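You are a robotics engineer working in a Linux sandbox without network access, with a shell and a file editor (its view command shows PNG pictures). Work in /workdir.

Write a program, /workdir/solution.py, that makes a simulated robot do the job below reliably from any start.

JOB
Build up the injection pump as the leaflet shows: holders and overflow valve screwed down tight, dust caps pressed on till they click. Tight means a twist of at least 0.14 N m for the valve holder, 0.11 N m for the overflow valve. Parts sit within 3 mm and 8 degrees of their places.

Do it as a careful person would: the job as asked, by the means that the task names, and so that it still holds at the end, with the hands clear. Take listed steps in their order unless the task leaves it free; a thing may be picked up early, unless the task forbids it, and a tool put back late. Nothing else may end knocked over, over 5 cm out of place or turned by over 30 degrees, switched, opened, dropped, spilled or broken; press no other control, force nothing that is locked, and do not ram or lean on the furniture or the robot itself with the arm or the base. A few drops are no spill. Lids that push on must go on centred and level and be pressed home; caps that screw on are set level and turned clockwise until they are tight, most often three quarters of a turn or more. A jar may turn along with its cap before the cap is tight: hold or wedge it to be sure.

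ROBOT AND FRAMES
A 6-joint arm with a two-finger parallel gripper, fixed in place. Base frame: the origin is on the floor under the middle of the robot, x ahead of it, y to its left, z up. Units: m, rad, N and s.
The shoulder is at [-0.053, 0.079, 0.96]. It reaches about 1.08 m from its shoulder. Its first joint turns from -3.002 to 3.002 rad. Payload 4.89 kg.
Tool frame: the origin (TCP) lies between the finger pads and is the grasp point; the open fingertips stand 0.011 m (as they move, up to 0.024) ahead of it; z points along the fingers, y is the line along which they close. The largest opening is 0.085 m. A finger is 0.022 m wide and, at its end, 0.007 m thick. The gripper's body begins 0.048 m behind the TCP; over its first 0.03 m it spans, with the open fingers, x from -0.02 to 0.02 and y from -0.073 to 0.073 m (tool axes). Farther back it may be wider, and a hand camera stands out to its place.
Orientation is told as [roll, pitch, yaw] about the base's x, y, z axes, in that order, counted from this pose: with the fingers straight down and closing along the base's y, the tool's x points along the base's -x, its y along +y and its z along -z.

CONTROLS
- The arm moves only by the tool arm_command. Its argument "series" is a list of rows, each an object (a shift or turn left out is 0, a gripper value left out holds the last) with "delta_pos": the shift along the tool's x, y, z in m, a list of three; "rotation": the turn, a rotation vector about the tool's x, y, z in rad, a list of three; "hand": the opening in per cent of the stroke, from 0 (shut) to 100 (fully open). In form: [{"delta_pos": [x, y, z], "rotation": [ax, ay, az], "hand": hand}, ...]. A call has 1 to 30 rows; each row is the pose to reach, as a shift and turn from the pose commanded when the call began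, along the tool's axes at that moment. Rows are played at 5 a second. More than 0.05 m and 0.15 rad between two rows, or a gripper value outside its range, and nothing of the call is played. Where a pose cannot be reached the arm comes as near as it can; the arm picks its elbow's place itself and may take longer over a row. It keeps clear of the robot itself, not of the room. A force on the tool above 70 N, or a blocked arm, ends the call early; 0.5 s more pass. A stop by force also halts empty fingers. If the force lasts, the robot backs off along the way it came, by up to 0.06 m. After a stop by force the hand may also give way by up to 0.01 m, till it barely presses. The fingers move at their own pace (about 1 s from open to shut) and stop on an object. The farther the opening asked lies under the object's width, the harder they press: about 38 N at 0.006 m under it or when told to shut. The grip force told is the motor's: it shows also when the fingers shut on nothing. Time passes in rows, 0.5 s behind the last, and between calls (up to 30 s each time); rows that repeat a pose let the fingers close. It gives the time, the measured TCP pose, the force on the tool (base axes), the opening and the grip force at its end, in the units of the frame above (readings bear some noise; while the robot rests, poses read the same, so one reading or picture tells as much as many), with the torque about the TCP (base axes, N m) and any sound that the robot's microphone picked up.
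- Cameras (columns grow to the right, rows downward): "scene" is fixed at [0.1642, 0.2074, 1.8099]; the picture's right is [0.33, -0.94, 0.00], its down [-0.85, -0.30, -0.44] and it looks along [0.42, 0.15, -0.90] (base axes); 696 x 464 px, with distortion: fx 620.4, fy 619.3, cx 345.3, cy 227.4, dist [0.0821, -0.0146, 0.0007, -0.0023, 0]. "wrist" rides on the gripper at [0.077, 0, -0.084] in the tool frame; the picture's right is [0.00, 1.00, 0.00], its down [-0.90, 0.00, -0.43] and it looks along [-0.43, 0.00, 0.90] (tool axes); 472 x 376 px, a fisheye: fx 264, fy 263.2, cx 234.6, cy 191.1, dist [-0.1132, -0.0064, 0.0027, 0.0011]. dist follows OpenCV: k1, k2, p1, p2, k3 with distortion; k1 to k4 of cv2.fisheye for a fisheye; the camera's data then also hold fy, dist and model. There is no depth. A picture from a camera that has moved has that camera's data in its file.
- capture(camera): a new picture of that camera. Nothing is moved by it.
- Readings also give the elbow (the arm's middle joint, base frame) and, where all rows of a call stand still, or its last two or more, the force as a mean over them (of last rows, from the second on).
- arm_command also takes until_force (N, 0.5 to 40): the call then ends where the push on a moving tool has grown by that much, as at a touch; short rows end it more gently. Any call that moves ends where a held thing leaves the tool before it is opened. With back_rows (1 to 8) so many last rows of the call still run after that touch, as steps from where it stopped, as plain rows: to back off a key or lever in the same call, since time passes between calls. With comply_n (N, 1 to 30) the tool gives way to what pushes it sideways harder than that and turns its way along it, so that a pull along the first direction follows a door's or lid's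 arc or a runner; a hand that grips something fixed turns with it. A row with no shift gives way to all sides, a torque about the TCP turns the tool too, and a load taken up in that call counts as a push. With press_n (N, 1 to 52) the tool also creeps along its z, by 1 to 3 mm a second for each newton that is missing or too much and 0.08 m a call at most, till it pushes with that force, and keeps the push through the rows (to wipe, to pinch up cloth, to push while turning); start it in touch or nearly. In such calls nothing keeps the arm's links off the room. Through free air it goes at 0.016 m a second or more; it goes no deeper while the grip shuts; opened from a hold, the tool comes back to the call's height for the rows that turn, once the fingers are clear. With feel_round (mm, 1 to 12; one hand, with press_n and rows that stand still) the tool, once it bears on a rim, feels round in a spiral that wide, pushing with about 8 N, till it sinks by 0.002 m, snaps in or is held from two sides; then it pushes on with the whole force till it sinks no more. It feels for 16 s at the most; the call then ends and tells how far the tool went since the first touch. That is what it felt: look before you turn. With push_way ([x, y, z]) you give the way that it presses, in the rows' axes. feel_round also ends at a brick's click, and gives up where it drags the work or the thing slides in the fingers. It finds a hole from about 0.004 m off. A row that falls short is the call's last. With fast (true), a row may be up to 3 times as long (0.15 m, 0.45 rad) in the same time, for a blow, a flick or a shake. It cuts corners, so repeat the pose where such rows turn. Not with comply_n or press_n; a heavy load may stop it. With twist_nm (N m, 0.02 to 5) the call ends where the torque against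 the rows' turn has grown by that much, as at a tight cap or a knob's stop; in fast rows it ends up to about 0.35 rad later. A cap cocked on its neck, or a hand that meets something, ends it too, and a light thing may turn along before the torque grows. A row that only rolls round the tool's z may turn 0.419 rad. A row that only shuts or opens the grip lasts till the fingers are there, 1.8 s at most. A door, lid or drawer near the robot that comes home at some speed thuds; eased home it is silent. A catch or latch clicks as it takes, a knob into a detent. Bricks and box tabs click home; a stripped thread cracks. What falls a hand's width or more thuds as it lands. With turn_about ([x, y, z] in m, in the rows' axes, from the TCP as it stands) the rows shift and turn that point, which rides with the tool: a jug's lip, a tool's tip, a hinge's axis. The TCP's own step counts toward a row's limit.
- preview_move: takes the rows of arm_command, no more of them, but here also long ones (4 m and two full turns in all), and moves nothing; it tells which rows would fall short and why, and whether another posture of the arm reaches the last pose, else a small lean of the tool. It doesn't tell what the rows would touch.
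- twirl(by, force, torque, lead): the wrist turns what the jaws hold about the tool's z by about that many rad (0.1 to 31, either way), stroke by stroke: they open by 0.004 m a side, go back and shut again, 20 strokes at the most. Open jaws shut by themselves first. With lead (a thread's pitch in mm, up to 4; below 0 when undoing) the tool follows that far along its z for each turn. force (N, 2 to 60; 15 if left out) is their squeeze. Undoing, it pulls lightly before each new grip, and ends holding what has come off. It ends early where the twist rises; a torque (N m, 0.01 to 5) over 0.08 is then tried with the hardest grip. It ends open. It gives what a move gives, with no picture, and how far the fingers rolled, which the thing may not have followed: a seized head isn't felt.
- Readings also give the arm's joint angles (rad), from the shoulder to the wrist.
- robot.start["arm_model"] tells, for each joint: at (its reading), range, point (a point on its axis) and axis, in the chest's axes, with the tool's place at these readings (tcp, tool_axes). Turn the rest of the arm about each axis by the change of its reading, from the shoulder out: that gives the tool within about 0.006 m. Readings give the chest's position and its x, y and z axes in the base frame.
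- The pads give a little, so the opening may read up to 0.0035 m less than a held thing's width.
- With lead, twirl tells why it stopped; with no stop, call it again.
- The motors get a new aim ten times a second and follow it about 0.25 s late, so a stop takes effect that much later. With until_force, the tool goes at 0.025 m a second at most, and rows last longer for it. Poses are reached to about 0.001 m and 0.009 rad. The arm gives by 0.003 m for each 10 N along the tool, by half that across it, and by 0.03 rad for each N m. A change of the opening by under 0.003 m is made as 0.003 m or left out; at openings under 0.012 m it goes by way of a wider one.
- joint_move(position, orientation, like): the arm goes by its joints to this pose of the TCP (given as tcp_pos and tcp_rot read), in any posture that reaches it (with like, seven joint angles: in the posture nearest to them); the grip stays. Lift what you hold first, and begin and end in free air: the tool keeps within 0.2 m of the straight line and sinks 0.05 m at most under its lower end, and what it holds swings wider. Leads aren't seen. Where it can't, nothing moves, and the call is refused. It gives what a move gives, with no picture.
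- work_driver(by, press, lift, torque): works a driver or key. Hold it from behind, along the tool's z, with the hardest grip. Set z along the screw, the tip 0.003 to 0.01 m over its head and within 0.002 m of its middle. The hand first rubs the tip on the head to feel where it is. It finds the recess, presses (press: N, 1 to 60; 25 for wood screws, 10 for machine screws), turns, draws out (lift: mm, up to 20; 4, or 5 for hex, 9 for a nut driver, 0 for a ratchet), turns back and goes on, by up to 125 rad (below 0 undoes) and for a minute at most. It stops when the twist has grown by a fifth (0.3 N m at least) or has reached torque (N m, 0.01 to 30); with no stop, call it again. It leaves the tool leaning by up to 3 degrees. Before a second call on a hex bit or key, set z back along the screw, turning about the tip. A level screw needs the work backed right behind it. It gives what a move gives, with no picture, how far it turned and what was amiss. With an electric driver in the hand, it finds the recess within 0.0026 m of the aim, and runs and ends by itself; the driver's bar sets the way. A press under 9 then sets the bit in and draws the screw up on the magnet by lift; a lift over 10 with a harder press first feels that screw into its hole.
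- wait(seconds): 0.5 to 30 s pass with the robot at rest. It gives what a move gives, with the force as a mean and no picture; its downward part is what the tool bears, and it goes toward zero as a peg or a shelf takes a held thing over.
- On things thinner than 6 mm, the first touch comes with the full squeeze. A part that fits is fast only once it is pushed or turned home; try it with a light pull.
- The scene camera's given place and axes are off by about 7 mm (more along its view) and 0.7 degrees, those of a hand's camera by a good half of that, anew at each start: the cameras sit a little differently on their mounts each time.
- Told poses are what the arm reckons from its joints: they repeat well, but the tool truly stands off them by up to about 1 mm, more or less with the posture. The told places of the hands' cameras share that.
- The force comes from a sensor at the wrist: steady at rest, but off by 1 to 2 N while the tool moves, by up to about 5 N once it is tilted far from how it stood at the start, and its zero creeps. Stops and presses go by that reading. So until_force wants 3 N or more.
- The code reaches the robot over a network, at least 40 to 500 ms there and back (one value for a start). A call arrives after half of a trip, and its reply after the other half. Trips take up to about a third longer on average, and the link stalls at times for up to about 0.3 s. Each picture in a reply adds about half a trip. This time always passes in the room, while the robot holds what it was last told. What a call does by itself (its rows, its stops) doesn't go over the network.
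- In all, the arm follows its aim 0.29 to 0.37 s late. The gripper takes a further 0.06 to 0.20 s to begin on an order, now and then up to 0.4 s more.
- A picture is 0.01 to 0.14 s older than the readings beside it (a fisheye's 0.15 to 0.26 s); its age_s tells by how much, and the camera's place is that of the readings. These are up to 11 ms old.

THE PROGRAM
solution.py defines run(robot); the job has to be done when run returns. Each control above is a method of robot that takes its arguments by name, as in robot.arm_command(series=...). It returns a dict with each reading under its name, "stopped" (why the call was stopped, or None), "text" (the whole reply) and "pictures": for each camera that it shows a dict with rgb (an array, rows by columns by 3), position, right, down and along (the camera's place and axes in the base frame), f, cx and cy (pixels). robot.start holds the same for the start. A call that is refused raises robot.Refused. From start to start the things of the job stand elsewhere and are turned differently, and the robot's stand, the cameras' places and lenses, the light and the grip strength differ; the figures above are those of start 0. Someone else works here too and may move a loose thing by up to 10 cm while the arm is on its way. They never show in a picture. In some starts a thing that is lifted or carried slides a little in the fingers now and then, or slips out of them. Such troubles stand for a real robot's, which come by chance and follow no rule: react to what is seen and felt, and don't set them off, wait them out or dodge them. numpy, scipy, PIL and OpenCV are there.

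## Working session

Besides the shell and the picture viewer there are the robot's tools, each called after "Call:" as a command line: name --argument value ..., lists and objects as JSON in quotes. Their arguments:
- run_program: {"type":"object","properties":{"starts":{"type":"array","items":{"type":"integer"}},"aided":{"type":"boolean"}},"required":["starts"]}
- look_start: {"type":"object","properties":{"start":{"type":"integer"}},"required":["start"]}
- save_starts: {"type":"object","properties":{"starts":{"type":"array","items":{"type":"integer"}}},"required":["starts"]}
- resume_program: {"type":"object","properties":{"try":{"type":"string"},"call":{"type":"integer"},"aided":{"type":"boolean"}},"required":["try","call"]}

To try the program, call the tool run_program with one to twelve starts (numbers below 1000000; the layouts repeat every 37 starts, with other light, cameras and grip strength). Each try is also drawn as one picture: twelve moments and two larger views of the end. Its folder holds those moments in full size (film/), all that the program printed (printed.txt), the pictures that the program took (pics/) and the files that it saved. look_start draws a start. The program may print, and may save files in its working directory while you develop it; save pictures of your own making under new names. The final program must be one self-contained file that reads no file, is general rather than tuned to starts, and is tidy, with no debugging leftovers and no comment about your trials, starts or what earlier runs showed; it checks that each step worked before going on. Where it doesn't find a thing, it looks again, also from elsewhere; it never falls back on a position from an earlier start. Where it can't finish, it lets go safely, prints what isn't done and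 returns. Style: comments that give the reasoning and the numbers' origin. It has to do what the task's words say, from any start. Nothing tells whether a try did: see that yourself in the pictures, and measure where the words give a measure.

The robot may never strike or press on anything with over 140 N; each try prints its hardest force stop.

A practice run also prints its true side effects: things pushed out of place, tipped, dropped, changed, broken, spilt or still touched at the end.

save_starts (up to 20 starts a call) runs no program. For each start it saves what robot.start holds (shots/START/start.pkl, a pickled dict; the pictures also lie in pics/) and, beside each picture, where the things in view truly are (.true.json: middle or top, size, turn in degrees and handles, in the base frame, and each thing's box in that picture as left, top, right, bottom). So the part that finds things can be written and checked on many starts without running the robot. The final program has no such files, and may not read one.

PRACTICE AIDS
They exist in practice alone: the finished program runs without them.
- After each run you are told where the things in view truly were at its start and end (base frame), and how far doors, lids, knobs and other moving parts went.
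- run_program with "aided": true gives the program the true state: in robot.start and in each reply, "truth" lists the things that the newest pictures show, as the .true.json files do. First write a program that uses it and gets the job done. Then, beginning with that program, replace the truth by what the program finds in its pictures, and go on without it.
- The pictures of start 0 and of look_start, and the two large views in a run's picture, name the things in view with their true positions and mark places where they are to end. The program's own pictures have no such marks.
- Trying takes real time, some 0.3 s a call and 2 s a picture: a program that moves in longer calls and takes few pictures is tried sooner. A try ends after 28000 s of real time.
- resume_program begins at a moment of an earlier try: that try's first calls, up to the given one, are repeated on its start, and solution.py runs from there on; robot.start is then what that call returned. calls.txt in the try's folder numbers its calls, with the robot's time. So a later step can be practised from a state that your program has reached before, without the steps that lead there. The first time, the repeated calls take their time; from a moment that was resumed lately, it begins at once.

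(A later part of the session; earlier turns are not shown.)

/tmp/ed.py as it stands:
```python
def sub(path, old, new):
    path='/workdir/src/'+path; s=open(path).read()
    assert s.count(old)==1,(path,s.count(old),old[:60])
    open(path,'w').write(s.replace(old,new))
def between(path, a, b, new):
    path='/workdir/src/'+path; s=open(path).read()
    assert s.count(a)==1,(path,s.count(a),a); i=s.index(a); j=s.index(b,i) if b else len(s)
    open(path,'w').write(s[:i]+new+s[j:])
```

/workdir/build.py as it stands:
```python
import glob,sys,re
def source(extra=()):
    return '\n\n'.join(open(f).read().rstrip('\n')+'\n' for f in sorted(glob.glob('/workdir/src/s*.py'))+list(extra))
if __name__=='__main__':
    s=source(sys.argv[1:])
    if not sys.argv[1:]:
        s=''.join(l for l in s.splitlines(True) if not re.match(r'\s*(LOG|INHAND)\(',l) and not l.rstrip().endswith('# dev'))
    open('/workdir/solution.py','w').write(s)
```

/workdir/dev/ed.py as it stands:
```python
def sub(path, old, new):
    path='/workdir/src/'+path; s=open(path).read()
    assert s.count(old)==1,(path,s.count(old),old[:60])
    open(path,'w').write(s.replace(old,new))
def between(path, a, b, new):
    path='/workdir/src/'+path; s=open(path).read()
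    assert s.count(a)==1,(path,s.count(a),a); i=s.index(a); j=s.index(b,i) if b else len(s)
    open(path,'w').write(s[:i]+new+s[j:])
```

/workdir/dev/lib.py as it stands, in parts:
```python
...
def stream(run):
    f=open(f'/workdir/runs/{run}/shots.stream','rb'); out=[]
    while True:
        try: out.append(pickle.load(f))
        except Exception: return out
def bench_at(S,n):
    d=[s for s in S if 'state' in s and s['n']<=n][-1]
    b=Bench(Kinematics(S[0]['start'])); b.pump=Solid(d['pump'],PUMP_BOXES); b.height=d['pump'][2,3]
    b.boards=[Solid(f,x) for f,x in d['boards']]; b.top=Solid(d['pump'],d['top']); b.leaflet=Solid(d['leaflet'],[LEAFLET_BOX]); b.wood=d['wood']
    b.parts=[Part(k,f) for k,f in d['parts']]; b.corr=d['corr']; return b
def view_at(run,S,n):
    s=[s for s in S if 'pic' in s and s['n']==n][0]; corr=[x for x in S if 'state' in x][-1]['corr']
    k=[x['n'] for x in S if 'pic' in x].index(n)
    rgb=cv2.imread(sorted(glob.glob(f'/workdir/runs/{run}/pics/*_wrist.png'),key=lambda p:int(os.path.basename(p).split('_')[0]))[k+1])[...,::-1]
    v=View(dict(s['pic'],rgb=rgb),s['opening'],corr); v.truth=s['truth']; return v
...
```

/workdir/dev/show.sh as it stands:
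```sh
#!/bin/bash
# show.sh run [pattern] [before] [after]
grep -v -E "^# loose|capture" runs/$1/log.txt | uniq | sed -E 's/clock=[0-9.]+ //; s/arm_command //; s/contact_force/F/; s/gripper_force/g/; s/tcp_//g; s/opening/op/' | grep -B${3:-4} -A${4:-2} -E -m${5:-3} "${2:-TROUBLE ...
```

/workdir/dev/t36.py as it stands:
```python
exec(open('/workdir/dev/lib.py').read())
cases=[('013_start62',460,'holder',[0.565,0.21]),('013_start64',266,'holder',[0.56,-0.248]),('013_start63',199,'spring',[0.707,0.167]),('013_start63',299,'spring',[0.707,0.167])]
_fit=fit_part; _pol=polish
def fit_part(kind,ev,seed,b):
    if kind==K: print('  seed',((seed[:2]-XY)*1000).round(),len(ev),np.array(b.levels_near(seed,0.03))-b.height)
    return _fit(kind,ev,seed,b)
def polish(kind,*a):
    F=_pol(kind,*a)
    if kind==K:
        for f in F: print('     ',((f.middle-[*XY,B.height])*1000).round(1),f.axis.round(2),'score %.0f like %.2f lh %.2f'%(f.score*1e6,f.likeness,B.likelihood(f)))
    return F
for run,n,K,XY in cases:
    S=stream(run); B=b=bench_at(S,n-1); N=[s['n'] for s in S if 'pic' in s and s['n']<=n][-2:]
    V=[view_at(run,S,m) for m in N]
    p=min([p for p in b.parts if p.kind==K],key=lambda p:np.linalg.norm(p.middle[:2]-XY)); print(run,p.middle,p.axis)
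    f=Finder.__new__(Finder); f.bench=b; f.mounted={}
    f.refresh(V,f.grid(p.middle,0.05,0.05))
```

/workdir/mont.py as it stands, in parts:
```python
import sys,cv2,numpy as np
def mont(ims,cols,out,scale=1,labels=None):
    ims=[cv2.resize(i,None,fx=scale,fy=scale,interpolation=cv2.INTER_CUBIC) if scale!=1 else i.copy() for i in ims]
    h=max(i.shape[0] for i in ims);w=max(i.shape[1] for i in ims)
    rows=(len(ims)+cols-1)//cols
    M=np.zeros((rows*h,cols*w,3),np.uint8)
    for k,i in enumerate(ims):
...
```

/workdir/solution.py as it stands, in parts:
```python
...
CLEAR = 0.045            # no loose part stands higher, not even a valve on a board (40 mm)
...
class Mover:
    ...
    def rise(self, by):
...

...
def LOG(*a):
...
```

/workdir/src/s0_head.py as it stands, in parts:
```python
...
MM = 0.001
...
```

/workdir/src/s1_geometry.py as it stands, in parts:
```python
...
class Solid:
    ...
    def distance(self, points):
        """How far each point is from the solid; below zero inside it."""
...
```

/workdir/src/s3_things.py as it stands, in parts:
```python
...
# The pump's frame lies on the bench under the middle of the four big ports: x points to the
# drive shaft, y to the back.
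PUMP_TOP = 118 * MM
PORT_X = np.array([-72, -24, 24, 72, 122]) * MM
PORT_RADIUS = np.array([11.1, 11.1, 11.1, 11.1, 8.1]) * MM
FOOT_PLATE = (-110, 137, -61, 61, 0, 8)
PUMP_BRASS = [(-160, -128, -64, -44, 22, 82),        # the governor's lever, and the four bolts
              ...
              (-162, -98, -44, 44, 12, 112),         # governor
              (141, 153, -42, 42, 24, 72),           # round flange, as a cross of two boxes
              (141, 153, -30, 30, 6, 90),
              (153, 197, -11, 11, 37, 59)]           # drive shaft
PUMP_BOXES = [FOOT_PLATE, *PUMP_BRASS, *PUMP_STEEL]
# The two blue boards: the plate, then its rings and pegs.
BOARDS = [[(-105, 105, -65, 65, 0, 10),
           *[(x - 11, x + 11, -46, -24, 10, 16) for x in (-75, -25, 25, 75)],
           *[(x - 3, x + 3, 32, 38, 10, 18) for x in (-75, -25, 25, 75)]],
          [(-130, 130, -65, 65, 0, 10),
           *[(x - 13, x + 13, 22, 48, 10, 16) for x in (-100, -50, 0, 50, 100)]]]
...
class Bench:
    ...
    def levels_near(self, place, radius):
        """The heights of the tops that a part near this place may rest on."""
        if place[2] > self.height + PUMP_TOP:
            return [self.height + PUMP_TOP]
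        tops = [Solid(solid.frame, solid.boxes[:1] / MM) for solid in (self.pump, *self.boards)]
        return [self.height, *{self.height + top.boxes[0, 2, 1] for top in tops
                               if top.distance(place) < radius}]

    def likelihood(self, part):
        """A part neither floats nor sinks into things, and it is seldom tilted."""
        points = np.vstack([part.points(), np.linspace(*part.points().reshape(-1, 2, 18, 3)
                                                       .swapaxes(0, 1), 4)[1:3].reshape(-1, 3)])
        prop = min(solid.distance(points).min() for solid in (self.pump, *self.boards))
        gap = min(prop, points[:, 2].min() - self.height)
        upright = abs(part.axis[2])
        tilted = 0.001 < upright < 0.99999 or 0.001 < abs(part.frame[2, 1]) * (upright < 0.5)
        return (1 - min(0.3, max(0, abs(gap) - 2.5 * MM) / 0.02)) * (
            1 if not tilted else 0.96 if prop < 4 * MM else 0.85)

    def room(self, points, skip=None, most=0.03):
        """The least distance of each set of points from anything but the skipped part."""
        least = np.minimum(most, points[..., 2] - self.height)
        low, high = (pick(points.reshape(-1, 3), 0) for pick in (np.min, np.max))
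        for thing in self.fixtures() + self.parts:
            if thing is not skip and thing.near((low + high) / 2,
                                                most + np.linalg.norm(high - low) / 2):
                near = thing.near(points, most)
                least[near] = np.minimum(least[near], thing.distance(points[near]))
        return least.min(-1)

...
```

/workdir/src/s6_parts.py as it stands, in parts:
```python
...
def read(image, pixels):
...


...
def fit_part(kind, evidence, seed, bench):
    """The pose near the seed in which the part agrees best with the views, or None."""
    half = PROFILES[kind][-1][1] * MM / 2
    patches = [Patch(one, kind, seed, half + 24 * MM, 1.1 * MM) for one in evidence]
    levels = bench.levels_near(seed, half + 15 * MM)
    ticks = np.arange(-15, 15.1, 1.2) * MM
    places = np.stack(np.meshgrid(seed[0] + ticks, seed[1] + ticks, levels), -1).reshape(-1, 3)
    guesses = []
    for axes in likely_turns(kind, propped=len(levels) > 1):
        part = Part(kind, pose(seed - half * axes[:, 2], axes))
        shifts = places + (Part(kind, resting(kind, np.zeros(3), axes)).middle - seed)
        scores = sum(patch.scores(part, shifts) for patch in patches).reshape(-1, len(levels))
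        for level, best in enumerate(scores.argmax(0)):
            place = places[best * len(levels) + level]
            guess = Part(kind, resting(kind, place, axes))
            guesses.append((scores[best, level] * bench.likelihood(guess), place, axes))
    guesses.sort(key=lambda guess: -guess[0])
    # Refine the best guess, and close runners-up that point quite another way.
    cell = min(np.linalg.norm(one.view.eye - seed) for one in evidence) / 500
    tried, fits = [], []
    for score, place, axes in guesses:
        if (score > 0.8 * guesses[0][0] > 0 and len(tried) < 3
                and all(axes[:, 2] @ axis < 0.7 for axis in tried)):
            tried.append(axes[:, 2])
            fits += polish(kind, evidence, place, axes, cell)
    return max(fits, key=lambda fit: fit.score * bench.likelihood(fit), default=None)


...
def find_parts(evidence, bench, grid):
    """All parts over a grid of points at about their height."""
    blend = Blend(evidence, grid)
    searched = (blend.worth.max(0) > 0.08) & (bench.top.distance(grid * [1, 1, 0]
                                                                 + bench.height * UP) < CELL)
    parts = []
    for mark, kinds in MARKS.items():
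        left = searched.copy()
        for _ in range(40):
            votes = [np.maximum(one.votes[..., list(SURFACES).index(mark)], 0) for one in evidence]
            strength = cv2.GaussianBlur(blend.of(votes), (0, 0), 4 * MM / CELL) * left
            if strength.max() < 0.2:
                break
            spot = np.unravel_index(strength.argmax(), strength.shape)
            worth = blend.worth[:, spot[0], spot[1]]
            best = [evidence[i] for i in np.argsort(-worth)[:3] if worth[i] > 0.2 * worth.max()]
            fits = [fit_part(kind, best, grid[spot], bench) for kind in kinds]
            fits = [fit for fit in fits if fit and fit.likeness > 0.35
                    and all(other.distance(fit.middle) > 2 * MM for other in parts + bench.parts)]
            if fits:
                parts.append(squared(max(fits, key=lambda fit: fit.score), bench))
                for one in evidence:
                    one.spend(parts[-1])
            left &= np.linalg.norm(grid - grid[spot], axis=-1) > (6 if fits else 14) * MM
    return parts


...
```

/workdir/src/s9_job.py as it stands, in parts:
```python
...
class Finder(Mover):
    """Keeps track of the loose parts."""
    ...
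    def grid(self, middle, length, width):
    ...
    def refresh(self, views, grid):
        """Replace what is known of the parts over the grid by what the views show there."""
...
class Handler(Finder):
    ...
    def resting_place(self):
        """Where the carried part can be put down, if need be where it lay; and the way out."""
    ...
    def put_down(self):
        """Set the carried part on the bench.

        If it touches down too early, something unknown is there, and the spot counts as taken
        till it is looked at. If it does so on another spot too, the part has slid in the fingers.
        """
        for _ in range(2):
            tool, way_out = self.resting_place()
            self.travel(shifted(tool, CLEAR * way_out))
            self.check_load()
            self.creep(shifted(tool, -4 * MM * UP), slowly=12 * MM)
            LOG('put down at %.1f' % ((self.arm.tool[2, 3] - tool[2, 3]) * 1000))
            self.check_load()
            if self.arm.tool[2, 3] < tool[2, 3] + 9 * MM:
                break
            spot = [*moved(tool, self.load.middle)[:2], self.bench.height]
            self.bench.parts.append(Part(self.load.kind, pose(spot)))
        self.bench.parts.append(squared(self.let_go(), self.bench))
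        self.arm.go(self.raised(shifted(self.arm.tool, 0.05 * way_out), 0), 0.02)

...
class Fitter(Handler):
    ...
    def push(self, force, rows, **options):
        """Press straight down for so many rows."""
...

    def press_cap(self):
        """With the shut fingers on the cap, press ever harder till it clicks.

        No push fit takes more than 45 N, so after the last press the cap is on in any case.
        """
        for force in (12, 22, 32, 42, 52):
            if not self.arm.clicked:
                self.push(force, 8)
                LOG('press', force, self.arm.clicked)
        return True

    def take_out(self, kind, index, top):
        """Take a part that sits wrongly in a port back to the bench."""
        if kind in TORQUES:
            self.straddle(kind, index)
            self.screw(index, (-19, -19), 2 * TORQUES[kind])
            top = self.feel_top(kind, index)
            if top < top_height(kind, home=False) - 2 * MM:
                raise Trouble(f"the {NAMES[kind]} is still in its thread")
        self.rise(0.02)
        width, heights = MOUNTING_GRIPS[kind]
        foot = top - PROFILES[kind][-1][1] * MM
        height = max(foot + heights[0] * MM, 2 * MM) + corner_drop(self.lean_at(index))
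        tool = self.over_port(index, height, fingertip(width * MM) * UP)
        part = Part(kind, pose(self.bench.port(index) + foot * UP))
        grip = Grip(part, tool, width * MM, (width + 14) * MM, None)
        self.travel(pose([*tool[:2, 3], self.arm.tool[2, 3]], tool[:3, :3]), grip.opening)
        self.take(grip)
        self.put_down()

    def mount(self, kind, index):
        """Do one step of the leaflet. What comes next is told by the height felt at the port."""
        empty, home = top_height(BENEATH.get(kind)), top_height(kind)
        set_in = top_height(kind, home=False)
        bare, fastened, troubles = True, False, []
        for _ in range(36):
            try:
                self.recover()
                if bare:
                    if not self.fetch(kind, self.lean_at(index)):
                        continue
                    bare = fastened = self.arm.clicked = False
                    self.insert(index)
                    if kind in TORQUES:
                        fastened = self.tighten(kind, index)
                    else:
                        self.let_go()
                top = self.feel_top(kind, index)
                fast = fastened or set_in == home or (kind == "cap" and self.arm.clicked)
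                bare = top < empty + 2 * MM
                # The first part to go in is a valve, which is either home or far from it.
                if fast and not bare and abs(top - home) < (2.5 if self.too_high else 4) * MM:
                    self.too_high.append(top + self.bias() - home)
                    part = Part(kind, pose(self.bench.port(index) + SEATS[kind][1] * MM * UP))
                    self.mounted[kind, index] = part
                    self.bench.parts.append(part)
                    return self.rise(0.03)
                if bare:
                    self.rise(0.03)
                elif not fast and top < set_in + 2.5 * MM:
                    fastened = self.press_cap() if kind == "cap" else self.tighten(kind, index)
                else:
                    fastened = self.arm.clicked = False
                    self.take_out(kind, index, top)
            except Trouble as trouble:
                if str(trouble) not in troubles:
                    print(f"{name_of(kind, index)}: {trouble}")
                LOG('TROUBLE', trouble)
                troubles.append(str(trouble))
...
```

View /tmp/a.png

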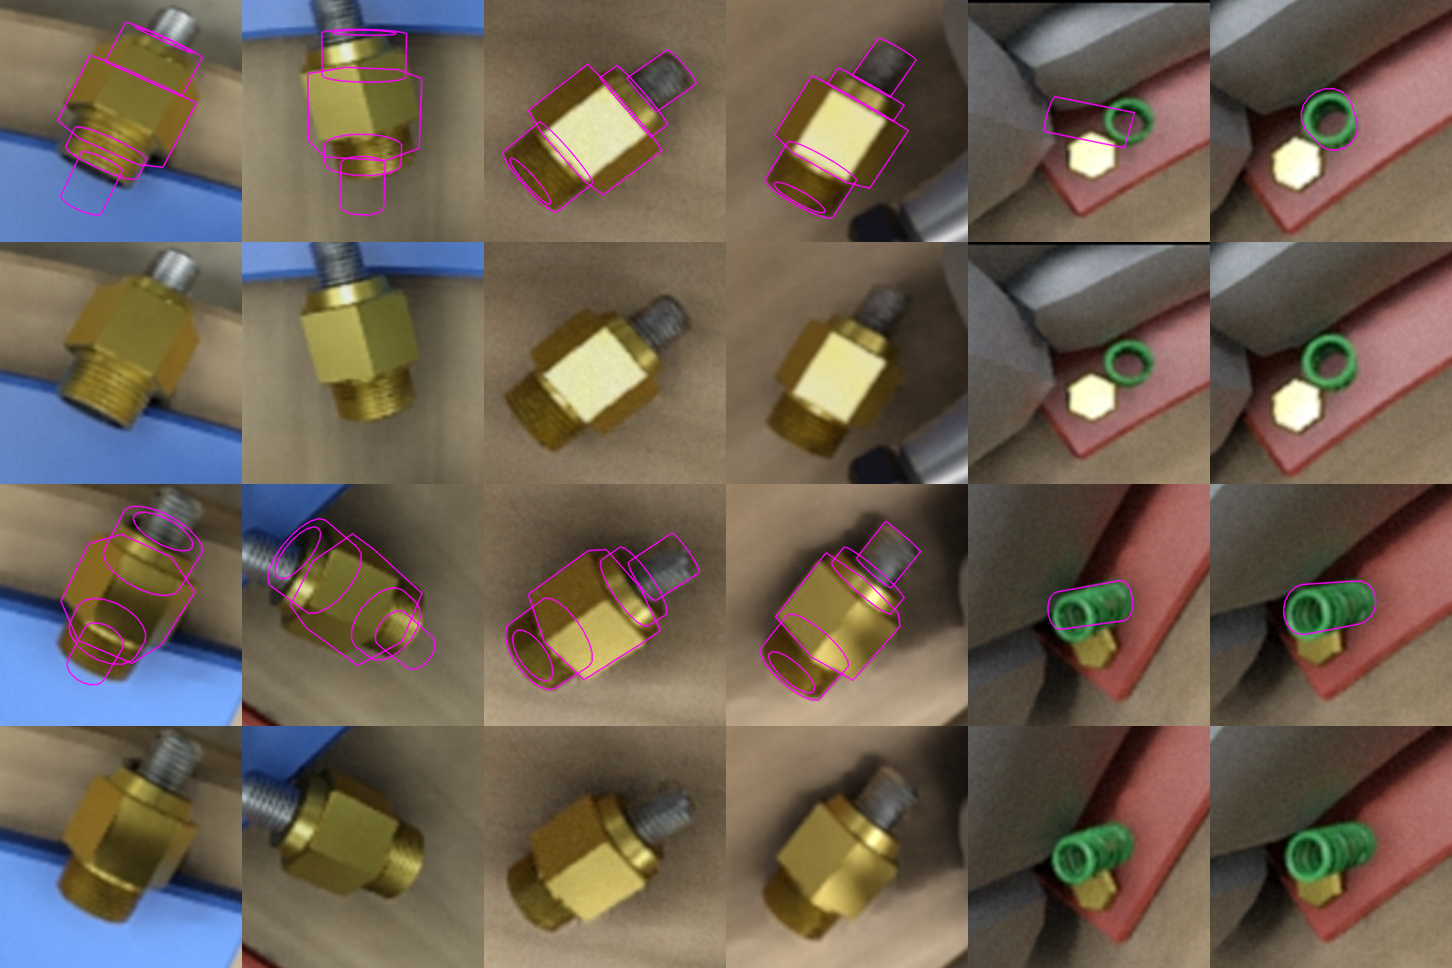

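```bash
cd /workdir && export OMP_NUM_THREADS=1 OPENBLAS_NUM_THREADS=1 && cat > /tmp/e1.py <<'EOF'
exec(open('/workdir/dev/ed.py').read())
sub('s3_things.py','''              (141, 153, -42, 42, 24, 72),           # round flange, as a cross of two boxes
              (141, 153, -30, 30, 6, 90),
              (153, 197, -11, 11, 37, 59)]           # drive shaft''','''              (141, 158, -42, 42, 28, 68),           # round flange, as three boxes
              (141, 158, -35, 35, 15, 81),
              (141, 158, -24, 24, 6, 90),
              (158, 197, -13, 13, 35, 61)]           # drive shaft''')
sub('s3_things.py','''# drive shaft, y to the back.
''','''# drive shaft, y to the back. Plates are continued into the bench, so that a point inside one
# counts as sunk by its whole depth.
''')
sub('s3_things.py','FOOT_PLATE = (-110, 137, -61, 61, 0, 8)','FOOT_PLATE = (-110, 137, -61, 61, -8, 8)')
sub('s3_things.py','(-105, 105, -65, 65, 0, 10)','(-105, 105, -65, 65, -10, 10)')
sub('s3_things.py','(-130, 130, -65, 65, 0, 10)','(-130, 130, -65, 65, -10, 10)')
between('s3_things.py','    def likelihood(self, part):','    def room(self, points','''    def likelihood(self, part):
        """A part neither sinks into things nor hangs in the air, and it is seldom tilted."""
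        def apart(points):
            return min(solid.distance(points).min() for solid in (self.pump, *self.boards))

        ends = part.points().reshape(-1, 2, 18, 3)
        points = np.linspace(ends[:, 0], ends[:, 1], 4).reshape(-1, 3)
        prop, lowest = apart(points), points[:, 2].min()
        sunk = -min(prop, lowest - self.height)
        hanging = min(apart(np.array([[*part.middle[:2], lowest]])), lowest - self.height)
        upright = abs(part.axis[2])
        tilted = 0.001 < upright < 0.99999 or 0.001 < abs(part.frame[2, 1]) * (upright < 0.5)
        return ((1 - np.clip((max(sunk, hanging) - 2.5 * MM) / 0.02, 0, 0.3))
                * (1 if not tilted else 0.96 if prop < 4 * MM else 0.85))

''')
sub('s6_parts.py','''    # Refine the best guess, and close runners-up that point quite another way.''','''    # Refine the best guess, and close runners-up that point another way or lie at another level.''')
sub('s6_parts.py','''        if (score > 0.8 * guesses[0][0] > 0 and len(tried) < 3
                and all(axes[:, 2] @ axis < 0.7 for axis in tried)):
            tried.append(axes[:, 2])''','''        if (score > 0.8 * guesses[0][0] > 0 and len(tried) < 5
                and all(axes[:, 2] @ axis < 0.7 or place[2] != level for axis, level in tried)):
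            tried.append((axes[:, 2], place[2]))''')
sub('s6_parts.py','''            worth = blend.worth[:, spot[0], spot[1]]
''','''            away = np.linalg.norm(grid - grid[spot], axis=-1)
            worth = blend.worth[:, away < 14 * MM].mean(1)
''')
sub('s6_parts.py','''left &= np.linalg.norm(grid - grid[spot], axis=-1) > (6 if fits else 14) * MM''','''left &= away > (6 if fits else 14) * MM''')
EOF
python3 /tmp/e1.py && python3 dev/t36.py; ls runs/*/shots.pkl; du -sh runs; cat dev/t23.py; cat dev/t32.py
```

```text
013_start62 [0.5639 0.2092 0.7535] [-0.9633  0.1042 -0.2472]
  seed [ 0. -2.] 2 [0.   0.01]
      [-0.7 -0.1 13.9] [-0.91  0.11 -0.41] score 1472 like 0.89 lh 0.96
      [-0.3 -0.1 13.1] [-0.93  0.12 -0.35] score 1515 like 0.92 lh 0.96
      [-2.5 -0.6 18.7] [-0.91  0.02  0.41] score 1143 like 0.79 lh 0.96
      [-0.7 -0.3 13.6] [-0.94  0.09 -0.34] score 1420 like 0.92 lh 0.96
      [ 9.  -0.6 12.5] [ 1.   -0.05  0.  ] score 1345 like 0.74 lh 0.98
      [ 8.6 -0.7 12.9] [ 1.   -0.05 -0.04] score 1363 like 0.75 lh 0.91
013_start64 [ 0.5597 -0.2495  0.7533] [-0.4999 -0.8614  0.0898]
  seed [ 8. 10.] 2 [0.   0.01]
      [ 1.  -0.3 11.8] [-0.46 -0.89  0.  ] score 1472 like 0.78 lh 0.94
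      [-0.3 -0.8 13.8] [-0.5  -0.86  0.07] score 1595 like 0.83 lh 0.96
      [ 6.7  8.6 12.1] [0.71 0.7  0.  ] score 1085 like 0.57 lh 1.00
      [ 6.   8.6 13. ] [ 0.7   0.71 -0.1 ] score 1140 like 0.59 lh 0.96
013_start63 [0.7076 0.1659 0.7596] [0. 0. 1.]
  seed [12.  5.] 2 [0.    0.008]
      [ 0.2 -0.5 18.9] [0. 0. 1.] score 228 like 1.28 lh 1.00
      [ 0.5 -0.8 19.2] [0.06 0.   1.  ] score 233 like 1.25 lh 0.96
      [ 5.   2.2 13.1] [0.84 0.55 0.  ] score 230 like 0.87 lh 0.89
      [ 5.   2.2 13.6] [0.84 0.55 0.03] score 231 like 0.87 lh 0.86
013_start63 [0.7158 0.1725 0.7454] [0.8374 0.5466 0.    ]
  seed [-1. -3.] 2 [0.    0.008]
      [ 0.1 -0.5 18.7] [0. 0. 1.] score 222 like 1.10 lh 1.00
      [ 0.7 -0.5 18.6] [0.12 0.   0.99] score 233 like 1.07 lh 0.96
      [ 5.4  2.6 12.6] [0.82 0.58 0.  ] score 233 like 0.88 lh 0.92
      [ 5.4  2.6 12.6] [0.82 0.58 0.  ] score 233 like 0.88 lh 0.92
runs/005_start0/shots.pkl
runs/006_start1/shots.pkl
runs/006_start5/shots.pkl
runs/007_start0/shots.pkl
runs/007_start10/shots.pkl
runs/007_start11/shots.pkl
runs/007_start13/shots.pkl
runs/007_start15/shots.pkl
runs/007_start16/shots.pkl
runs/007_start2/shots.pkl
runs/007_start3/shots.pkl
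runs/007_start4/shots.pkl
runs/007_start7/shots.pkl
runs/007_start8/shots.pkl
runs/007_start9/shots.pkl
runs/008_start0/shots.pkl
881M	runs
import sys
exec(open('/workdir/dev/t15.py').read().split("if __name__")[0])
class FA: pass
for r in sorted(D)[int(sys.argv[1])::2]:
    b=bench_of(D[r]); txt=[]; H=[]; t0=time.time()
    m=Fitter.__new__(Fitter); m.kinematics=b.kinematics; m.bench=b; m.arm=FA(); m.failures=[]
    for kind in ('valve','spring','holder','overflow','cap'):
        for p in [p for p in b.parts if p.kind==kind]:
            g=choose_grip(b,p,[],m.lean_at(0)); tilt=angle_between(p.axis,UP)/DEG
            if g is None: txt.append(f'{kind[0]}{tilt:.0f}:NONE'); b.parts.remove(p); continue
            m.load=None; m.arm.opening=0.03
            m.arm.tool=m.raised(pose(p.middle,turn(np.arctan2(*(p.middle-b.kinematics.base)[1::-1])*UP)@TOOL_DOWN),b.height+0.16)
            c=m.route(shifted(g.tool,0.05*g.way_out),g.opening)
            b.parts.remove(p)
            m.load=g.held; m.grip=g; m.arm.opening=g.width; m.arm.tool=shifted(g.tool,min(0.05,0.035/g.way_out[2])*g.way_out)
            f=lambda c:'X' if c is None else ''+'%.0f'%((min(c[0][2,3],c[-1][2,3])-b.height)*100)
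            if g.mounts:
                above=m.over_port(len(H)%4,top_height(BENEATH.get(kind))+0.025,g.held.frame[:3,3]); front=shifted(above,-0.11*b.pump.frame[:3,1]); front[2,3]=m.cruising(front)
                ok=m.room_at(front)>0.015; c2=m.route(front); m.arm.tool=front; c3=m.route(above)
                if c2: H.append((moved(c2[0],g.held.points())[:,2].min()-b.height)*1000)
                s=f'{f(c)},{f(c2)},{f(c3)}'+('' if ok else '!')
                if 'X' in s or '!' in s or 'U' in s: txt.append(f'{kind[0]}:D {s}')
            else:
                T,w=m.resting_place(); c2=m.route(shifted(T,CLEAR*w))
                if c2: H.append((moved(c2[0],g.held.points())[:,2].min()-b.height)*1000)
                mode='S' if abs(g.held.axis@g.up)>0.9 else 'L'
                s=f'{f(c)},{f(c2)}'+('!BACK' if T is g.tool else '')
                if 'X' in s or '!' in s or 'U' in s: txt.append(f'{kind[0]}{tilt:.0f}:{mode} {s}')
            if H and H[-1]>100: txt.append(f"{kind[0]}{'D' if g.mounts else 'P'} {(moved(inverse(b.pump.frame),p.middle)*1000).round()[:2]}->{(moved(inverse(b.pump.frame),c2[-1][:3,3])*1000).round()[:2]} {H[-1]:.0f}")
    print(r[9:],'foot',np.percentile(H,[10,50,90,100]).round(),f'{time.time()-t0:.0f}s',' | '.join(txt),flush=True)
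# grip statistics on the cached benches
import sys
exec(open('/workdir/dev/t15.py').read().split("if __name__")[0])
for r in sorted(D)[int(sys.argv[1])::2]:
    b=bench_of(D[r]); txt=[]
    for kind in ('valve','spring','holder','overflow','cap'):
        for p in [p for p in b.parts if p.kind==kind]:
            g=choose_grip(b,p,[],0); tilt=angle_between(p.axis,UP)/DEG
            b.parts.remove(p)
            if g is None: txt.append(f'{kind[0]}{tilt:.0f}:NONE'); continue
            if g.mounts: continue
            z0,z1,_,_=widest_section(kind); pts=moved(g.held.frame,np.linspace(z0,z1,20)[:,None]*UP)
            dep=(fingertip(g.width)-pts[:,2])[abs(pts[:,0])<0.01]/MM
            txt.append(f"{kind[0]}{tilt:.0f}:{'S' if abs(g.held.axis@g.up)>0.9 else 'L'}{g.cost:.1f}/{dep.max():.0f}")
    print(r[9:],' '.join(txt),flush=True)
```

```bash
cd /workdir && export OMP_NUM_THREADS=1 OPENBLAS_NUM_THREADS=1 && cat > dev/t38.py <<'EOF'
# regression of the perception against what a run recorded
import re,sys
exec(open('/workdir/dev/lib.py').read())
runs=sorted(os.path.basename(p) for p in glob.glob('/workdir/runs/%s*'%sys.argv[1]))[int(sys.argv[2])::2]
def compare(tag,new,old,centre=None,tol=1.2):
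    out=[]
    sel=lambda P:[p for p in P if centre is None or np.linalg.norm((p.middle-centre)[:2])<0.04]
    for A,B,s in ((new,old,'new'),(old,new,'old')):
        for p in sel(A):
            q=min([q for q in B if q.kind==p.kind],key=lambda q:np.linalg.norm(q.middle-p.middle),default=None)
            sym=p.kind in('cap','spring')
            if q is None or np.linalg.norm(q.middle-p.middle)>tol*MM or (abs(q.axis@p.axis) if sym else q.axis@p.axis)<0.98:
                out.append(f'{s} {p.kind} {(p.middle*1000).round()} {p.axis.round(2)} {p.likeness:.2f}')
    if out: print(tag,' | '.join(out),flush=True)
for run in runs:
    S=stream(run); n=0; c=0
    st=[s for s in S if 'state' in s][0]; b=bench_at(S,st['n']); old=list(b.parts); b.parts=[]
    N=[s['n'] for s in S if 'pic' in s and s['n']<=st['n']][-19:]
    f=Finder.__new__(Finder); f.bench=b; f.mounted={}; t=time.time()
    f.refresh([view_at(run,S,m) for m in N],f.grid(b.pump.frame[:3,3],0.72,0.36))
    print(run,'survey',len(b.parts),len(old),'%.0fs'%(time.time()-t)); compare(run+' survey',b.parts,old,tol=3)
    for l in open(f'/workdir/runs/{run}/log.txt'):
        if l[0].isdigit(): n=int(l.split()[0])
        elif l.startswith('# loose'): nr=n
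        elif l.startswith('# inspected'):
            X=np.array(re.search(r'\[(.*?)\]',l)[1].split(),float)
            b=bench_at(S,nr-1); N=[s['n'] for s in S if 'pic' in s and s['n']<=nr][-2:]
            st=[s for s in S if 'state' in s and s['n']<=nr][-1]
            f=Finder.__new__(Finder); f.bench=b
            onp=[p for p in b.parts if p.middle[2]>b.height+0.09]
            f.mounted={k:p for k,p in zip(st['mounted'],onp+[None]*20)}
            f.refresh([view_at(run,S,m) for m in N],f.grid(X,0.05,0.05)); c+=1
            compare(f'{run} {nr} ({l.split()[2]})',b.parts,bench_at(S,nr).parts,X)
    print(run,c,'inspections',flush=True)
EOF
(timeout 560 python3 dev/t38.py 013 0 > /tmp/r0.txt 2>&1 &  timeout 560 python3 dev/t38.py 013 1 > /tmp/r1.txt 2>&1; wait); cat /tmp/r0.txt /tmp/r1.txt | cut -c1-330
```

```text
013_start57 survey 17 17 11s
013_start57 25 inspections
013_start59 survey 17 17 9s
013_start59 26 inspections
013_start62 survey 17 17 13s
013_start62 460 (holder) new holder [564. 210. 753.] [-0.94  0.09 -0.34] 0.92 | old holder [574. 209. 752.] [ 1.   -0.05  0.  ] 1.00
013_start62 636 (holder) new holder [565. 208. 753.] [-0.94  0.07 -0.34] 0.93 | old holder [574. 208. 752.] [1. 0. 0.] 1.00
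013_start62 37 inspections
013_start64 survey 17 17 15s
013_start64 266 (holder) new holder [ 560. -249.  754.] [-0.5  -0.86  0.08] 0.83 | old holder [ 566. -239.  753.] [ 0.7   0.71 -0.1 ] 1.00
013_start64 31 inspections
013_start71 survey 17 17 11s
013_start71 27 inspections
013_start58 survey 17 17 19s
013_start58 29 inspections
013_start60 survey 17 17 15s
013_start60 26 inspections
013_start63 survey 17 17 12s
013_start63 199 (spring) new spring [707. 166. 759.] [0. 0. 1.] 1.28 | old spring [715. 172. 745.] [0.86 0.51 0.  ] 1.00
013_start63 292 (spring) new spring [707. 166. 760.] [0. 0. 1.] 1.24
013_start63 299 (spring) new spring [708. 166. 759.] [0.12 0.   0.99] 1.06 | new spring [716. 173. 745.] [0.84 0.55 0.  ] 1.00 | old spring [714. 169. 749.] [-0.91 -0.29  0.28] 1.00
013_start63 33 inspections
013_start69 survey 17 17 9s
013_start69 33 inspections
013_start73 survey 17 17 10s
013_start73 27 inspections
```

```bash
cd /workdir && export OMP_NUM_THREADS=1 OPENBLAS_NUM_THREADS=1 && cat dev/slips.py; python3 dev/slips.py 2>&1 | cut -c1-200 | tail -40; bash dev/show.sh 013_start64 "no free way" 3 1 3
```

```text
exec(open('/workdir/dev/lib.py').read())
import re
for f in sorted(sum([glob.glob(f'/workdir/runs/{p}*/log.txt') for p in sys.argv[1:]],[])):
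    r=f.split('/')[-2]; L=open(f).read().splitlines(); S=None
    for i,l in enumerate(L):
        if l.startswith('# TROUBLE') and ('slipped' in l or 'held thing' in l):
            calls=[x for x in L[:i] if x[0].isdigit() and 'tcp_pos' in x]; n=int(calls[-1].split()[0])
            g=max(j for j in range(i) if L[j].startswith('# grip')); kind=L[g].split()[2]
            S=S or stream(r)
            try:
                before=bench_at(S,n); after=[s for s in S if 'state' in s and s['n']>n][0]
            except Exception as e: print(r,n,kind,'?'); continue
            T=tool_at(r,n); old=min([p for p in before.parts if p.kind==kind and p.middle[2]<0.83],key=lambda p:np.linalg.norm(p.middle-eval(re.search(r'\[.*?\]',[x for x in L[:g] if x.startswith('# inspected')][-1])[0].replace('[ ','[').replace('  ',' ').replace('  ',' ').replace(' ]',']').replace(' ',','))))
            new=[Part(k,f) for k,f in after['parts'] if k==kind and all(np.linalg.norm(Part(k,f).middle-p.middle)>0.006 for p in before.parts if p is not old and p.kind==kind)]
            rel=lambda x:(moved(inverse(before.pump.frame),x)*1000).round().astype(int)
            since=[x for x in L[g:i] if x[0].isdigit() and 'tcp_pos' in x]
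            print(r,n,kind,'mount' if 'True' in L[g] else 'side','from',rel(old.middle),'hand',rel(T[:3,3]),'found',[(rel(p.middle),round(angle_between(p.axis,UP)/DEG)) for p in new],'front',round(before.top.low[1]*1000),'calls',len(since),re.search(r'stopped in row \d+',calls[-1]) and re.search(r'stopped in row \d+',calls[-1])[0])
273 [740] [(16, None)] -> pos=[0.6388, -0.1623, 0.8067] rot=[0.009, 1.045, -2.609] F=[-0.9, -0.5, -0.7] op=0.0241 g=21.8
274 [745] [(24, None), 4.0] -> stopped=stopped in row 14: FORCE pos=[0.639, -0.1626, 0.7734] rot=[-0.007, 1.051, -2.623] F=[-0.6, -0.6, 1.1] op=0.0241 g=22.2
# put down at 10.5
# TROUBLE no free way to the next pose
275 [780] [(3, None)] -> pos=[0.639, -0.1627, 0.8237] rot=[-0.007, 1.049, -2.623] F=[-0.5, -0.2, -1.0] op=0.0241 g=22.4
--
353 [1057] [(3, None)] -> pos=[0.3871, -0.2621, 0.8137] rot=[0.002, -0.262, -0.787] F=[-0.2, -1.7, 0.0] op=0.0299 g=0.0
# inspected holder [ 0.37   -0.2455  0.7515] tilt 90
# grip holder 5.3 [-0.5    0.    -0.866] [ 0.108  -0.8593 -0.5   ] 27.7 39.7 [0. 0. 1.]
# TROUBLE no free way to the next pose
355 [1061] [(3, None)] -> pos=[0.3882, -0.2616, 0.8637] rot=[0.002, -0.262, -0.787] F=[-0.9, -0.8, -1.1] op=0.0299 g=0.0
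--
360 [1069] [(3, None)] -> pos=[0.3875, -0.2613, 0.8145] rot=[0.002, -0.264, -0.789] F=[-0.2, -1.7, -0.4] op=0.0299 g=0.0
# inspected holder [ 0.3698 -0.2455  0.7514] tilt 90
# grip holder 7.3 [-0.5    0.    -0.866] [ 0.108  -0.8593 -0.5   ] 27.7 39.7 [0. 0. 1.]
# TROUBLE no free way to the next pose
362 [1073] [(3, None)] -> pos=[0.3875, -0.261, 0.8638] rot=[0.002, -0.264, -0.789] F=[-0.2, -1.2, -0.9] op=0.0299 g=0.1
```

```bash
cd /workdir && export OMP_NUM_THREADS=1 OPENBLAS_NUM_THREADS=1 && python3 dev/slips.py 010 011 012 013 2>&1 | cut -c1-220 | tail -40; grep -h "thud" runs/01[0-3]*/log.txt | wc -l; for r in runs/013*; do echo $r $(grep -c "TROUBLE" $r/log.txt) $(tail -n 3 $r/printed.txt | tr '\n' '|'); done
```

```text
011_start9 464 holder mount from [  72 -150   23] hand [  40 -107  110] found [(array([  99, -109,   12]), 90)] front -270 calls 6 stopped in row 6
012_start41 363 holder mount from [  -3 -169   23] hand [-71  -4 201] found [] front -270 calls 37 stopped in row 3
012_start42 52 valve mount from [  16 -101   15] hand [-70 -94 109] found [(array([   1, -105,    7]), 90)] front -270 calls 6 stopped in row 6
012_start42 540 overflow mount from [  51 -109   19] hand [  51 -109   89] found [(array([  89, -109,   10]), 90)] front -270 calls 5 stopped in row 3
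012_start49 126 valve mount from [-384 -215   15] hand [-330 -172  143] found [] front -270 calls 6 stopped in row 6
012_start55 291 holder mount from [ -88 -151   23] hand [ -88 -151   88] found [(array([ -87, -151,   23]), 0)] front -270 calls 5 stopped in row 3
013_start60 327 holder side from [  -9 -117   11] hand [ -12 -126   62] found [(array([ -23, -109,   12]), 90)] front -270 calls 5 stopped in row 3
013_start62 658 holder side from [  31 -149   12] hand [  22 -142   61] found [(array([  37, -151,   11]), 90)] front -270 calls 5 stopped in row 3
013_start73 53 valve mount from [  22 -163   15] hand [ -51 -120   93] found [(array([  22, -159,    7]), 90)] front -270 calls 6 stopped in row 6
013_start73 399 holder mount from [233 -71  23] hand [190 -72  84] found [(array([233, -70,  23]), 0)] front -270 calls 6 stopped in row 4
013_start73 490 overflow side from [ 388 -238   19] hand [ 405 -239   72] found [(array([ 450, -261,   10]), 90)] front -270 calls 5 stopped in row 3
2
runs/013_start57 0 The pump is built up.|real 1840 cpu 64 rss 271|
runs/013_start58 5 valve holder 4: the fingers did not get down to the valve holder|The pump is built up.|real 2007 cpu 128 rss 272|
runs/013_start59 0 The pump is built up.|real 1804 cpu 81 rss 267|
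runs/013_start60 1 valve holder 2: the valve holder slipped out of the fingers|The pump is built up.|real 2029 cpu 88 rss 277|
runs/013_start62 16 valve holder 4: the valve holder slipped out of the fingers|The pump is built up.|real 2947 cpu 376 rss 264|
runs/013_start63 5 valve holder 1: the fingers did not close on the valve holder|The pump is built up.|real 2264 cpu 186 rss 267|
runs/013_start64 5 valve holder 2: no free way to the next pose|The pump is built up.|real 2289 cpu 131 rss 267|
runs/013_start69 0 The pump is built up.|real 2218 cpu 86 rss 277|
runs/013_start71 0 The pump is built up.|real 1850 cpu 68 rss 275|
runs/013_start73 3 overflow valve: the overflow valve slipped out of the fingers|The pump is built up.|real 1907 cpu 73 rss 272|
```

```bash
cd /workdir && python3 dev/stats.py 012 013 | grep "^(" ; grep -h -o "heard=.*" runs/01[23]*/log.txt | sed -E 's/[0-9.]+/N/g' | sort | uniq -c | sort -rn | head; grep -h "# press" runs/01[23]*/log.txt | sort | uniq -c; tail -n 32 runs/013_start57/log.txt | cut -c1-230
```

```text
('click',) 69 [12. 22. 22. 32. 32.]
('insert', 'cap', '0') 69 [-1.1 -0.3  0.   0.4  9.9]
('insert', 'cap', '3') 6 [-1.1 -1.  -0.3  0.2  0.4]
('insert', 'holder', '0') 68 [-3.1 -2.  -1.6 -0.8  1.7]
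('insert', 'holder', '3') 1 [-3.2 -3.2 -3.2 -3.2 -3.2]
('insert', 'overflow', '0') 17 [-2.8 -2.6 -1.7 -1.1 -0.7]
('insert', 'spring', '0') 68 [-1.4 -0.3  0.   0.4  0.8]
('insert', 'valve', '0') 71 [-1.  -0.3  0.   0.2  3.3]
('put',) 185 [-1.8 -0.4  0.3  3.4 17. ]
('top-want', 'cap') 139 [-2.5 -0.   1.   1.5  3. ]
('top-want', 'holder') 72 [-18.3  -0.1   0.1   0.8   4.6]
('top-want', 'overflow') 17 [-0.2 -0.   0.1  0.4  1.5]
('top-want', 'spring') 68 [-0.3 -0.1  0.1  0.5  1.6]
('top-want', 'valve') 74 [-11.4  -0.2   0.    0.4   1.6]
     69 heard=snap
      1 heard=thud, thud, thud
      1 heard=thud, thud
      1 heard=pop
     68 # press 12 False
      1 # press 12 True
     26 # press 22 False
     42 # press 22 True
     26 # press 32 True
589 [1776] arm_command [(1, 11.0)] -> clock=1660.9 tcp_pos=[0.5301, -0.0191, 0.7687] tcp_rot=[0.001, 0.0, -0.26] contact_force=[-0.4, -0.5, -0.1] opening=0.0167 gripper_force=19.1
590 [1778] arm_command [(3, None)] -> clock=1662.4 tcp_pos=[0.5304, -0.0192, 0.8035] tcp_rot=[0.001, 0.0, -0.26] contact_force=[0.0, -0.2, -0.5] opening=0.0167 gripper_force=18.7
591 [1783] arm_command [(14, None)] -> clock=1666.1 tcp_pos=[0.7063, 0.1977, 0.8134] tcp_rot=[0.002, 0.0, 0.237] contact_force=[-0.5, -0.7, -1.1] opening=0.0167 gripper_force=19.2
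592 [1787] arm_command [(13, None)] -> clock=1669.6 tcp_pos=[0.8146, 0.1855, 0.9468] tcp_rot=[-0.006, -0.003, 0.237] contact_force=[-0.6, -0.3, -0.4] opening=0.0167 gripper_force=19.2
593 [1792] arm_command [(9, None), 4.0] -> clock=1672.2 tcp_pos=[0.8144, 0.1863, 0.9268] tcp_rot=[0.0, 0.001, 0.246] contact_force=[-0.5, -0.4, 0.0] opening=0.0167 gripper_force=18.7
594 [1793] arm_command [(1, None)] -> clock=1673.3 tcp_pos=[0.8144, 0.1863, 0.9269] tcp_rot=[0.0, 0.001, 0.246] contact_force=[-0.3, -0.8, 0.0] opening=0.0167 gripper_force=19.3
595 [1795] arm_command [(1, None)] -> clock=1674.3 tcp_pos=[0.8144, 0.1863, 0.9268] tcp_rot=[0.0, 0.001, 0.246] contact_force=[-0.4, -0.7, 0.2] opening=0.0167 gripper_force=19.0
596 [1796] arm_command [(1, None)] -> clock=1675.4 tcp_pos=[0.8154, 0.1857, 0.9271] tcp_rot=[0.0, 0.003, 0.246] contact_force=[0.0, -0.6, -0.2] opening=0.0167 gripper_force=19.1
597 [1803] arm_command [(19, None), 7.0] -> stopped=stopped in row 14: FORCE clock=1678.7 tcp_pos=[0.8148, 0.1859, 0.919] tcp_rot=[0.0, 0.001, 0.246] contact_force=[-0.5, -0.7, -0.8] opening=0.0167 gripper_force=18.8
# insert cap 3 0 short of seat 8.7
598 [1815] arm_command [(5, None), 8, [-0.0009999998333333415, -1.3552527156068805e-20, 0.9999995000000416], 3] -> stopped=stopped in row 5: it sank and bears again, or is held from two sides; the commanded pose is now the measure
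# insert cap 3 3 short of seat -0.8
599 [1816] arm_command [(1, 26.7)] -> clock=1687.2 tcp_pos=[0.8142, 0.1859, 0.9095] tcp_rot=[0.002, -0.01, 0.248] contact_force=[-0.3, -0.8, -0.1] opening=0.027 gripper_force=0.1
600 [1817] arm_command [(2, None)] -> clock=1688.5 tcp_pos=[0.8141, 0.186, 0.9389] tcp_rot=[0.002, -0.01, 0.248] contact_force=[-0.7, -1.1, -0.3] opening=0.027 gripper_force=0.0
601 [1818] arm_command [(2, None)] -> clock=1689.7 tcp_pos=[0.8143, 0.1862, 0.9394] tcp_rot=[0.002, 0.002, 0.239] contact_force=[-0.2, -0.3, -0.3] opening=0.027 gripper_force=0.1
602 [1819] arm_command [(1, 0.0)] -> clock=1691.3 tcp_pos=[0.8143, 0.1861, 0.9392] tcp_rot=[0.002, 0.002, 0.239] contact_force=[0.0, -0.6, -0.3] opening=0.0 gripper_force=26.6
603 [1821] arm_command [(13, None), 4.0] -> stopped=stopped in row 12: FORCE clock=1694.4 tcp_pos=[0.8148, 0.1855, 0.9228] tcp_rot=[-0.003, -0.003, 0.239] contact_force=[-0.5, -0.4, 0.5] opening=0.0 gripper_force=23.0
# top cap 3 40.6 want 39.4 bias 0.6
604 [1824] arm_command [(8, None), 12, [0.002999995500002025, 0.0029999820000323994, 0.9999910000269998]] -> clock=1696.8 tcp_pos=[0.8155, 0.1858, 0.9221] tcp_rot=[-0.005, -0.007, 0.241] contact_force=[-2.1, -0.6, 13.1] opening=0.
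# press 12 False
605 [1828] arm_command [(8, None), 22, [0.006999942833473393, 0.00499985666770333, 0.9999630004323312]] -> clock=1699.2 tcp_pos=[0.8153, 0.1858, 0.9218] tcp_rot=[-0.007, -0.012, 0.239] contact_force=[-2.4, -1.5, 21.5] opening=0.0 
# press 22 False
606 [1831] arm_command [(8, None), 32, [0.011999712002073594, 0.006999438843637303, 0.9999035027280092]] -> clock=1701.8 tcp_pos=[0.8153, 0.1857, 0.9209] tcp_rot=[-0.005, -0.011, 0.241] contact_force=[-6.8, -0.8, 33.0] opening=0.0
# press 32 True
607 [1832] arm_command [(1, None)] -> clock=1702.8 tcp_pos=[0.8153, 0.1858, 0.9214] tcp_rot=[-0.003, -0.004, 0.239] contact_force=[0.3, -0.4, 1.2] opening=0.0 gripper_force=22.9
608 [1834] arm_command [(2, None)] -> clock=1704.2 tcp_pos=[0.8136, 0.1854, 0.939] tcp_rot=[0.002, 0.002, 0.248] contact_force=[-0.9, -0.5, -0.8] opening=0.0 gripper_force=26.1
609 [1835] arm_command [(1, 0.0)] -> clock=1705.3 tcp_pos=[0.8136, 0.1854, 0.9388] tcp_rot=[0.002, 0.002, 0.248] contact_force=[-0.7, -0.3, -0.7] opening=0.0 gripper_force=26.6
610 [1838] arm_command [(13, None), 4.0] -> stopped=stopped in row 13: FORCE clock=1708.6 tcp_pos=[0.8144, 0.1859, 0.9217] tcp_rot=[0.002, 0.004, 0.239] contact_force=[-0.3, -1.2, 0.7] opening=0.0 gripper_force=23.1
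# top cap 3 39.5 want 39.4 bias 0.6
611 [1839] arm_command [(2, None)] -> clock=1709.8 tcp_pos=[0.8142, 0.1861, 0.951] tcp_rot=[0.002, 0.004, 0.239] contact_force=[-0.6, -0.6, -0.2] opening=0.0 gripper_force=27.0
# MOUNTED cap 3 clock 1709.8
612 [1840] arm_command [(3, 30.0)] -> clock=1711.3 tcp_pos=[0.8134, 0.1867, 1.04] tcp_rot=[-0.002, 0.0, 0.241] contact_force=[-0.6, -0.6, -0.8] opening=0.03 gripper_force=0.0
```

```bash
cd /workdir && export OMP_NUM_THREADS=1 OPENBLAS_NUM_THREADS=1 && cat > /tmp/e2.py <<'EOF'
exec(open('/workdir/dev/ed.py').read())
sub('s3_things.py','''        if place[2] > self.height + PUMP_TOP:
            return [self.height + PUMP_TOP]
''','')
sub('s9_job.py','''        for _ in range(2):
            tool, way_out = self.resting_place()''','''        for last_try in (False, True):
            tool, way_out = self.resting_place()''')
sub('s9_job.py','''            if self.arm.tool[2, 3] < tool[2, 3] + 9 * MM:
                break
''','''            if last_try or self.arm.tool[2, 3] < tool[2, 3] + 9 * MM:
                break
            self.rise(CLEAR)
''')
between('s9_job.py','    def press_cap(self):','    def take_out(','''    def press_cap(self):
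        """With the shut fingers on the cap, press ever harder; tells whether it clicked.

        Push fits take 5 to 45 N, and the arm can press with 52 N.
        """
        for force in (12, 22, 32, 42, 52):
            if not self.arm.clicked:
                self.push(force, 8)
                LOG('press', force, self.arm.clicked)
        return self.arm.clicked

''')
sub('s9_job.py','''        bare, fastened, troubles = True, False, []''','''        bare, fastened, efforts, troubles = True, False, 0, []''')
sub('s9_job.py','''                elif not fast and top < set_in + 2.5 * MM:
                    fastened =''','''                elif not fast and top < set_in + 2.5 * MM and efforts < 3:
                    efforts += 1
                    fastened =''')
sub('s9_job.py','''                    fastened = self.arm.clicked = False
                    self.take_out(kind, index, top)''','''                    fastened, self.arm.clicked, efforts = False, False, 0
                    self.take_out(kind, index, top)''')
EOF
python3 /tmp/e2.py && python3 build.py && awk 'length>100 {print FILENAME": "FNR": "length": "$0}' solution.py; python3 -m pyflakes solution.py 2>&1 | head
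```

```text
solution.py: 155: 102:             slabs = [(p * np.float32(low), p * np.float32(high)) for p, (low, high) in zip(pace, box)]
solution.py: 564: 101:         nearer = np.linalg.norm(steps - self.eye, axis=-1) < np.linalg.norm(toward, axis=-1)[:, None]
solution.py: 764: 102:         self.lowest = np.where(seen, view.eye[2] + np.minimum(steel, 2) * np.minimum(rays[..., 2], 0),
solution.py: 866: 101:         return sample(table, self.project(part.middle + shifts) - self.project(part.middle) + corner)
solution.py: 870: 101:     """The frame of a part whose middle is over the place and whose lowest point is level with it."""
solution.py: 1204: 101:             needed = min(15 * MM, *[little + 0.15 * np.linalg.norm((tool - end)[:3, 3] * [1, 1, 0.1])
python3.13: No module named pyflakes
```

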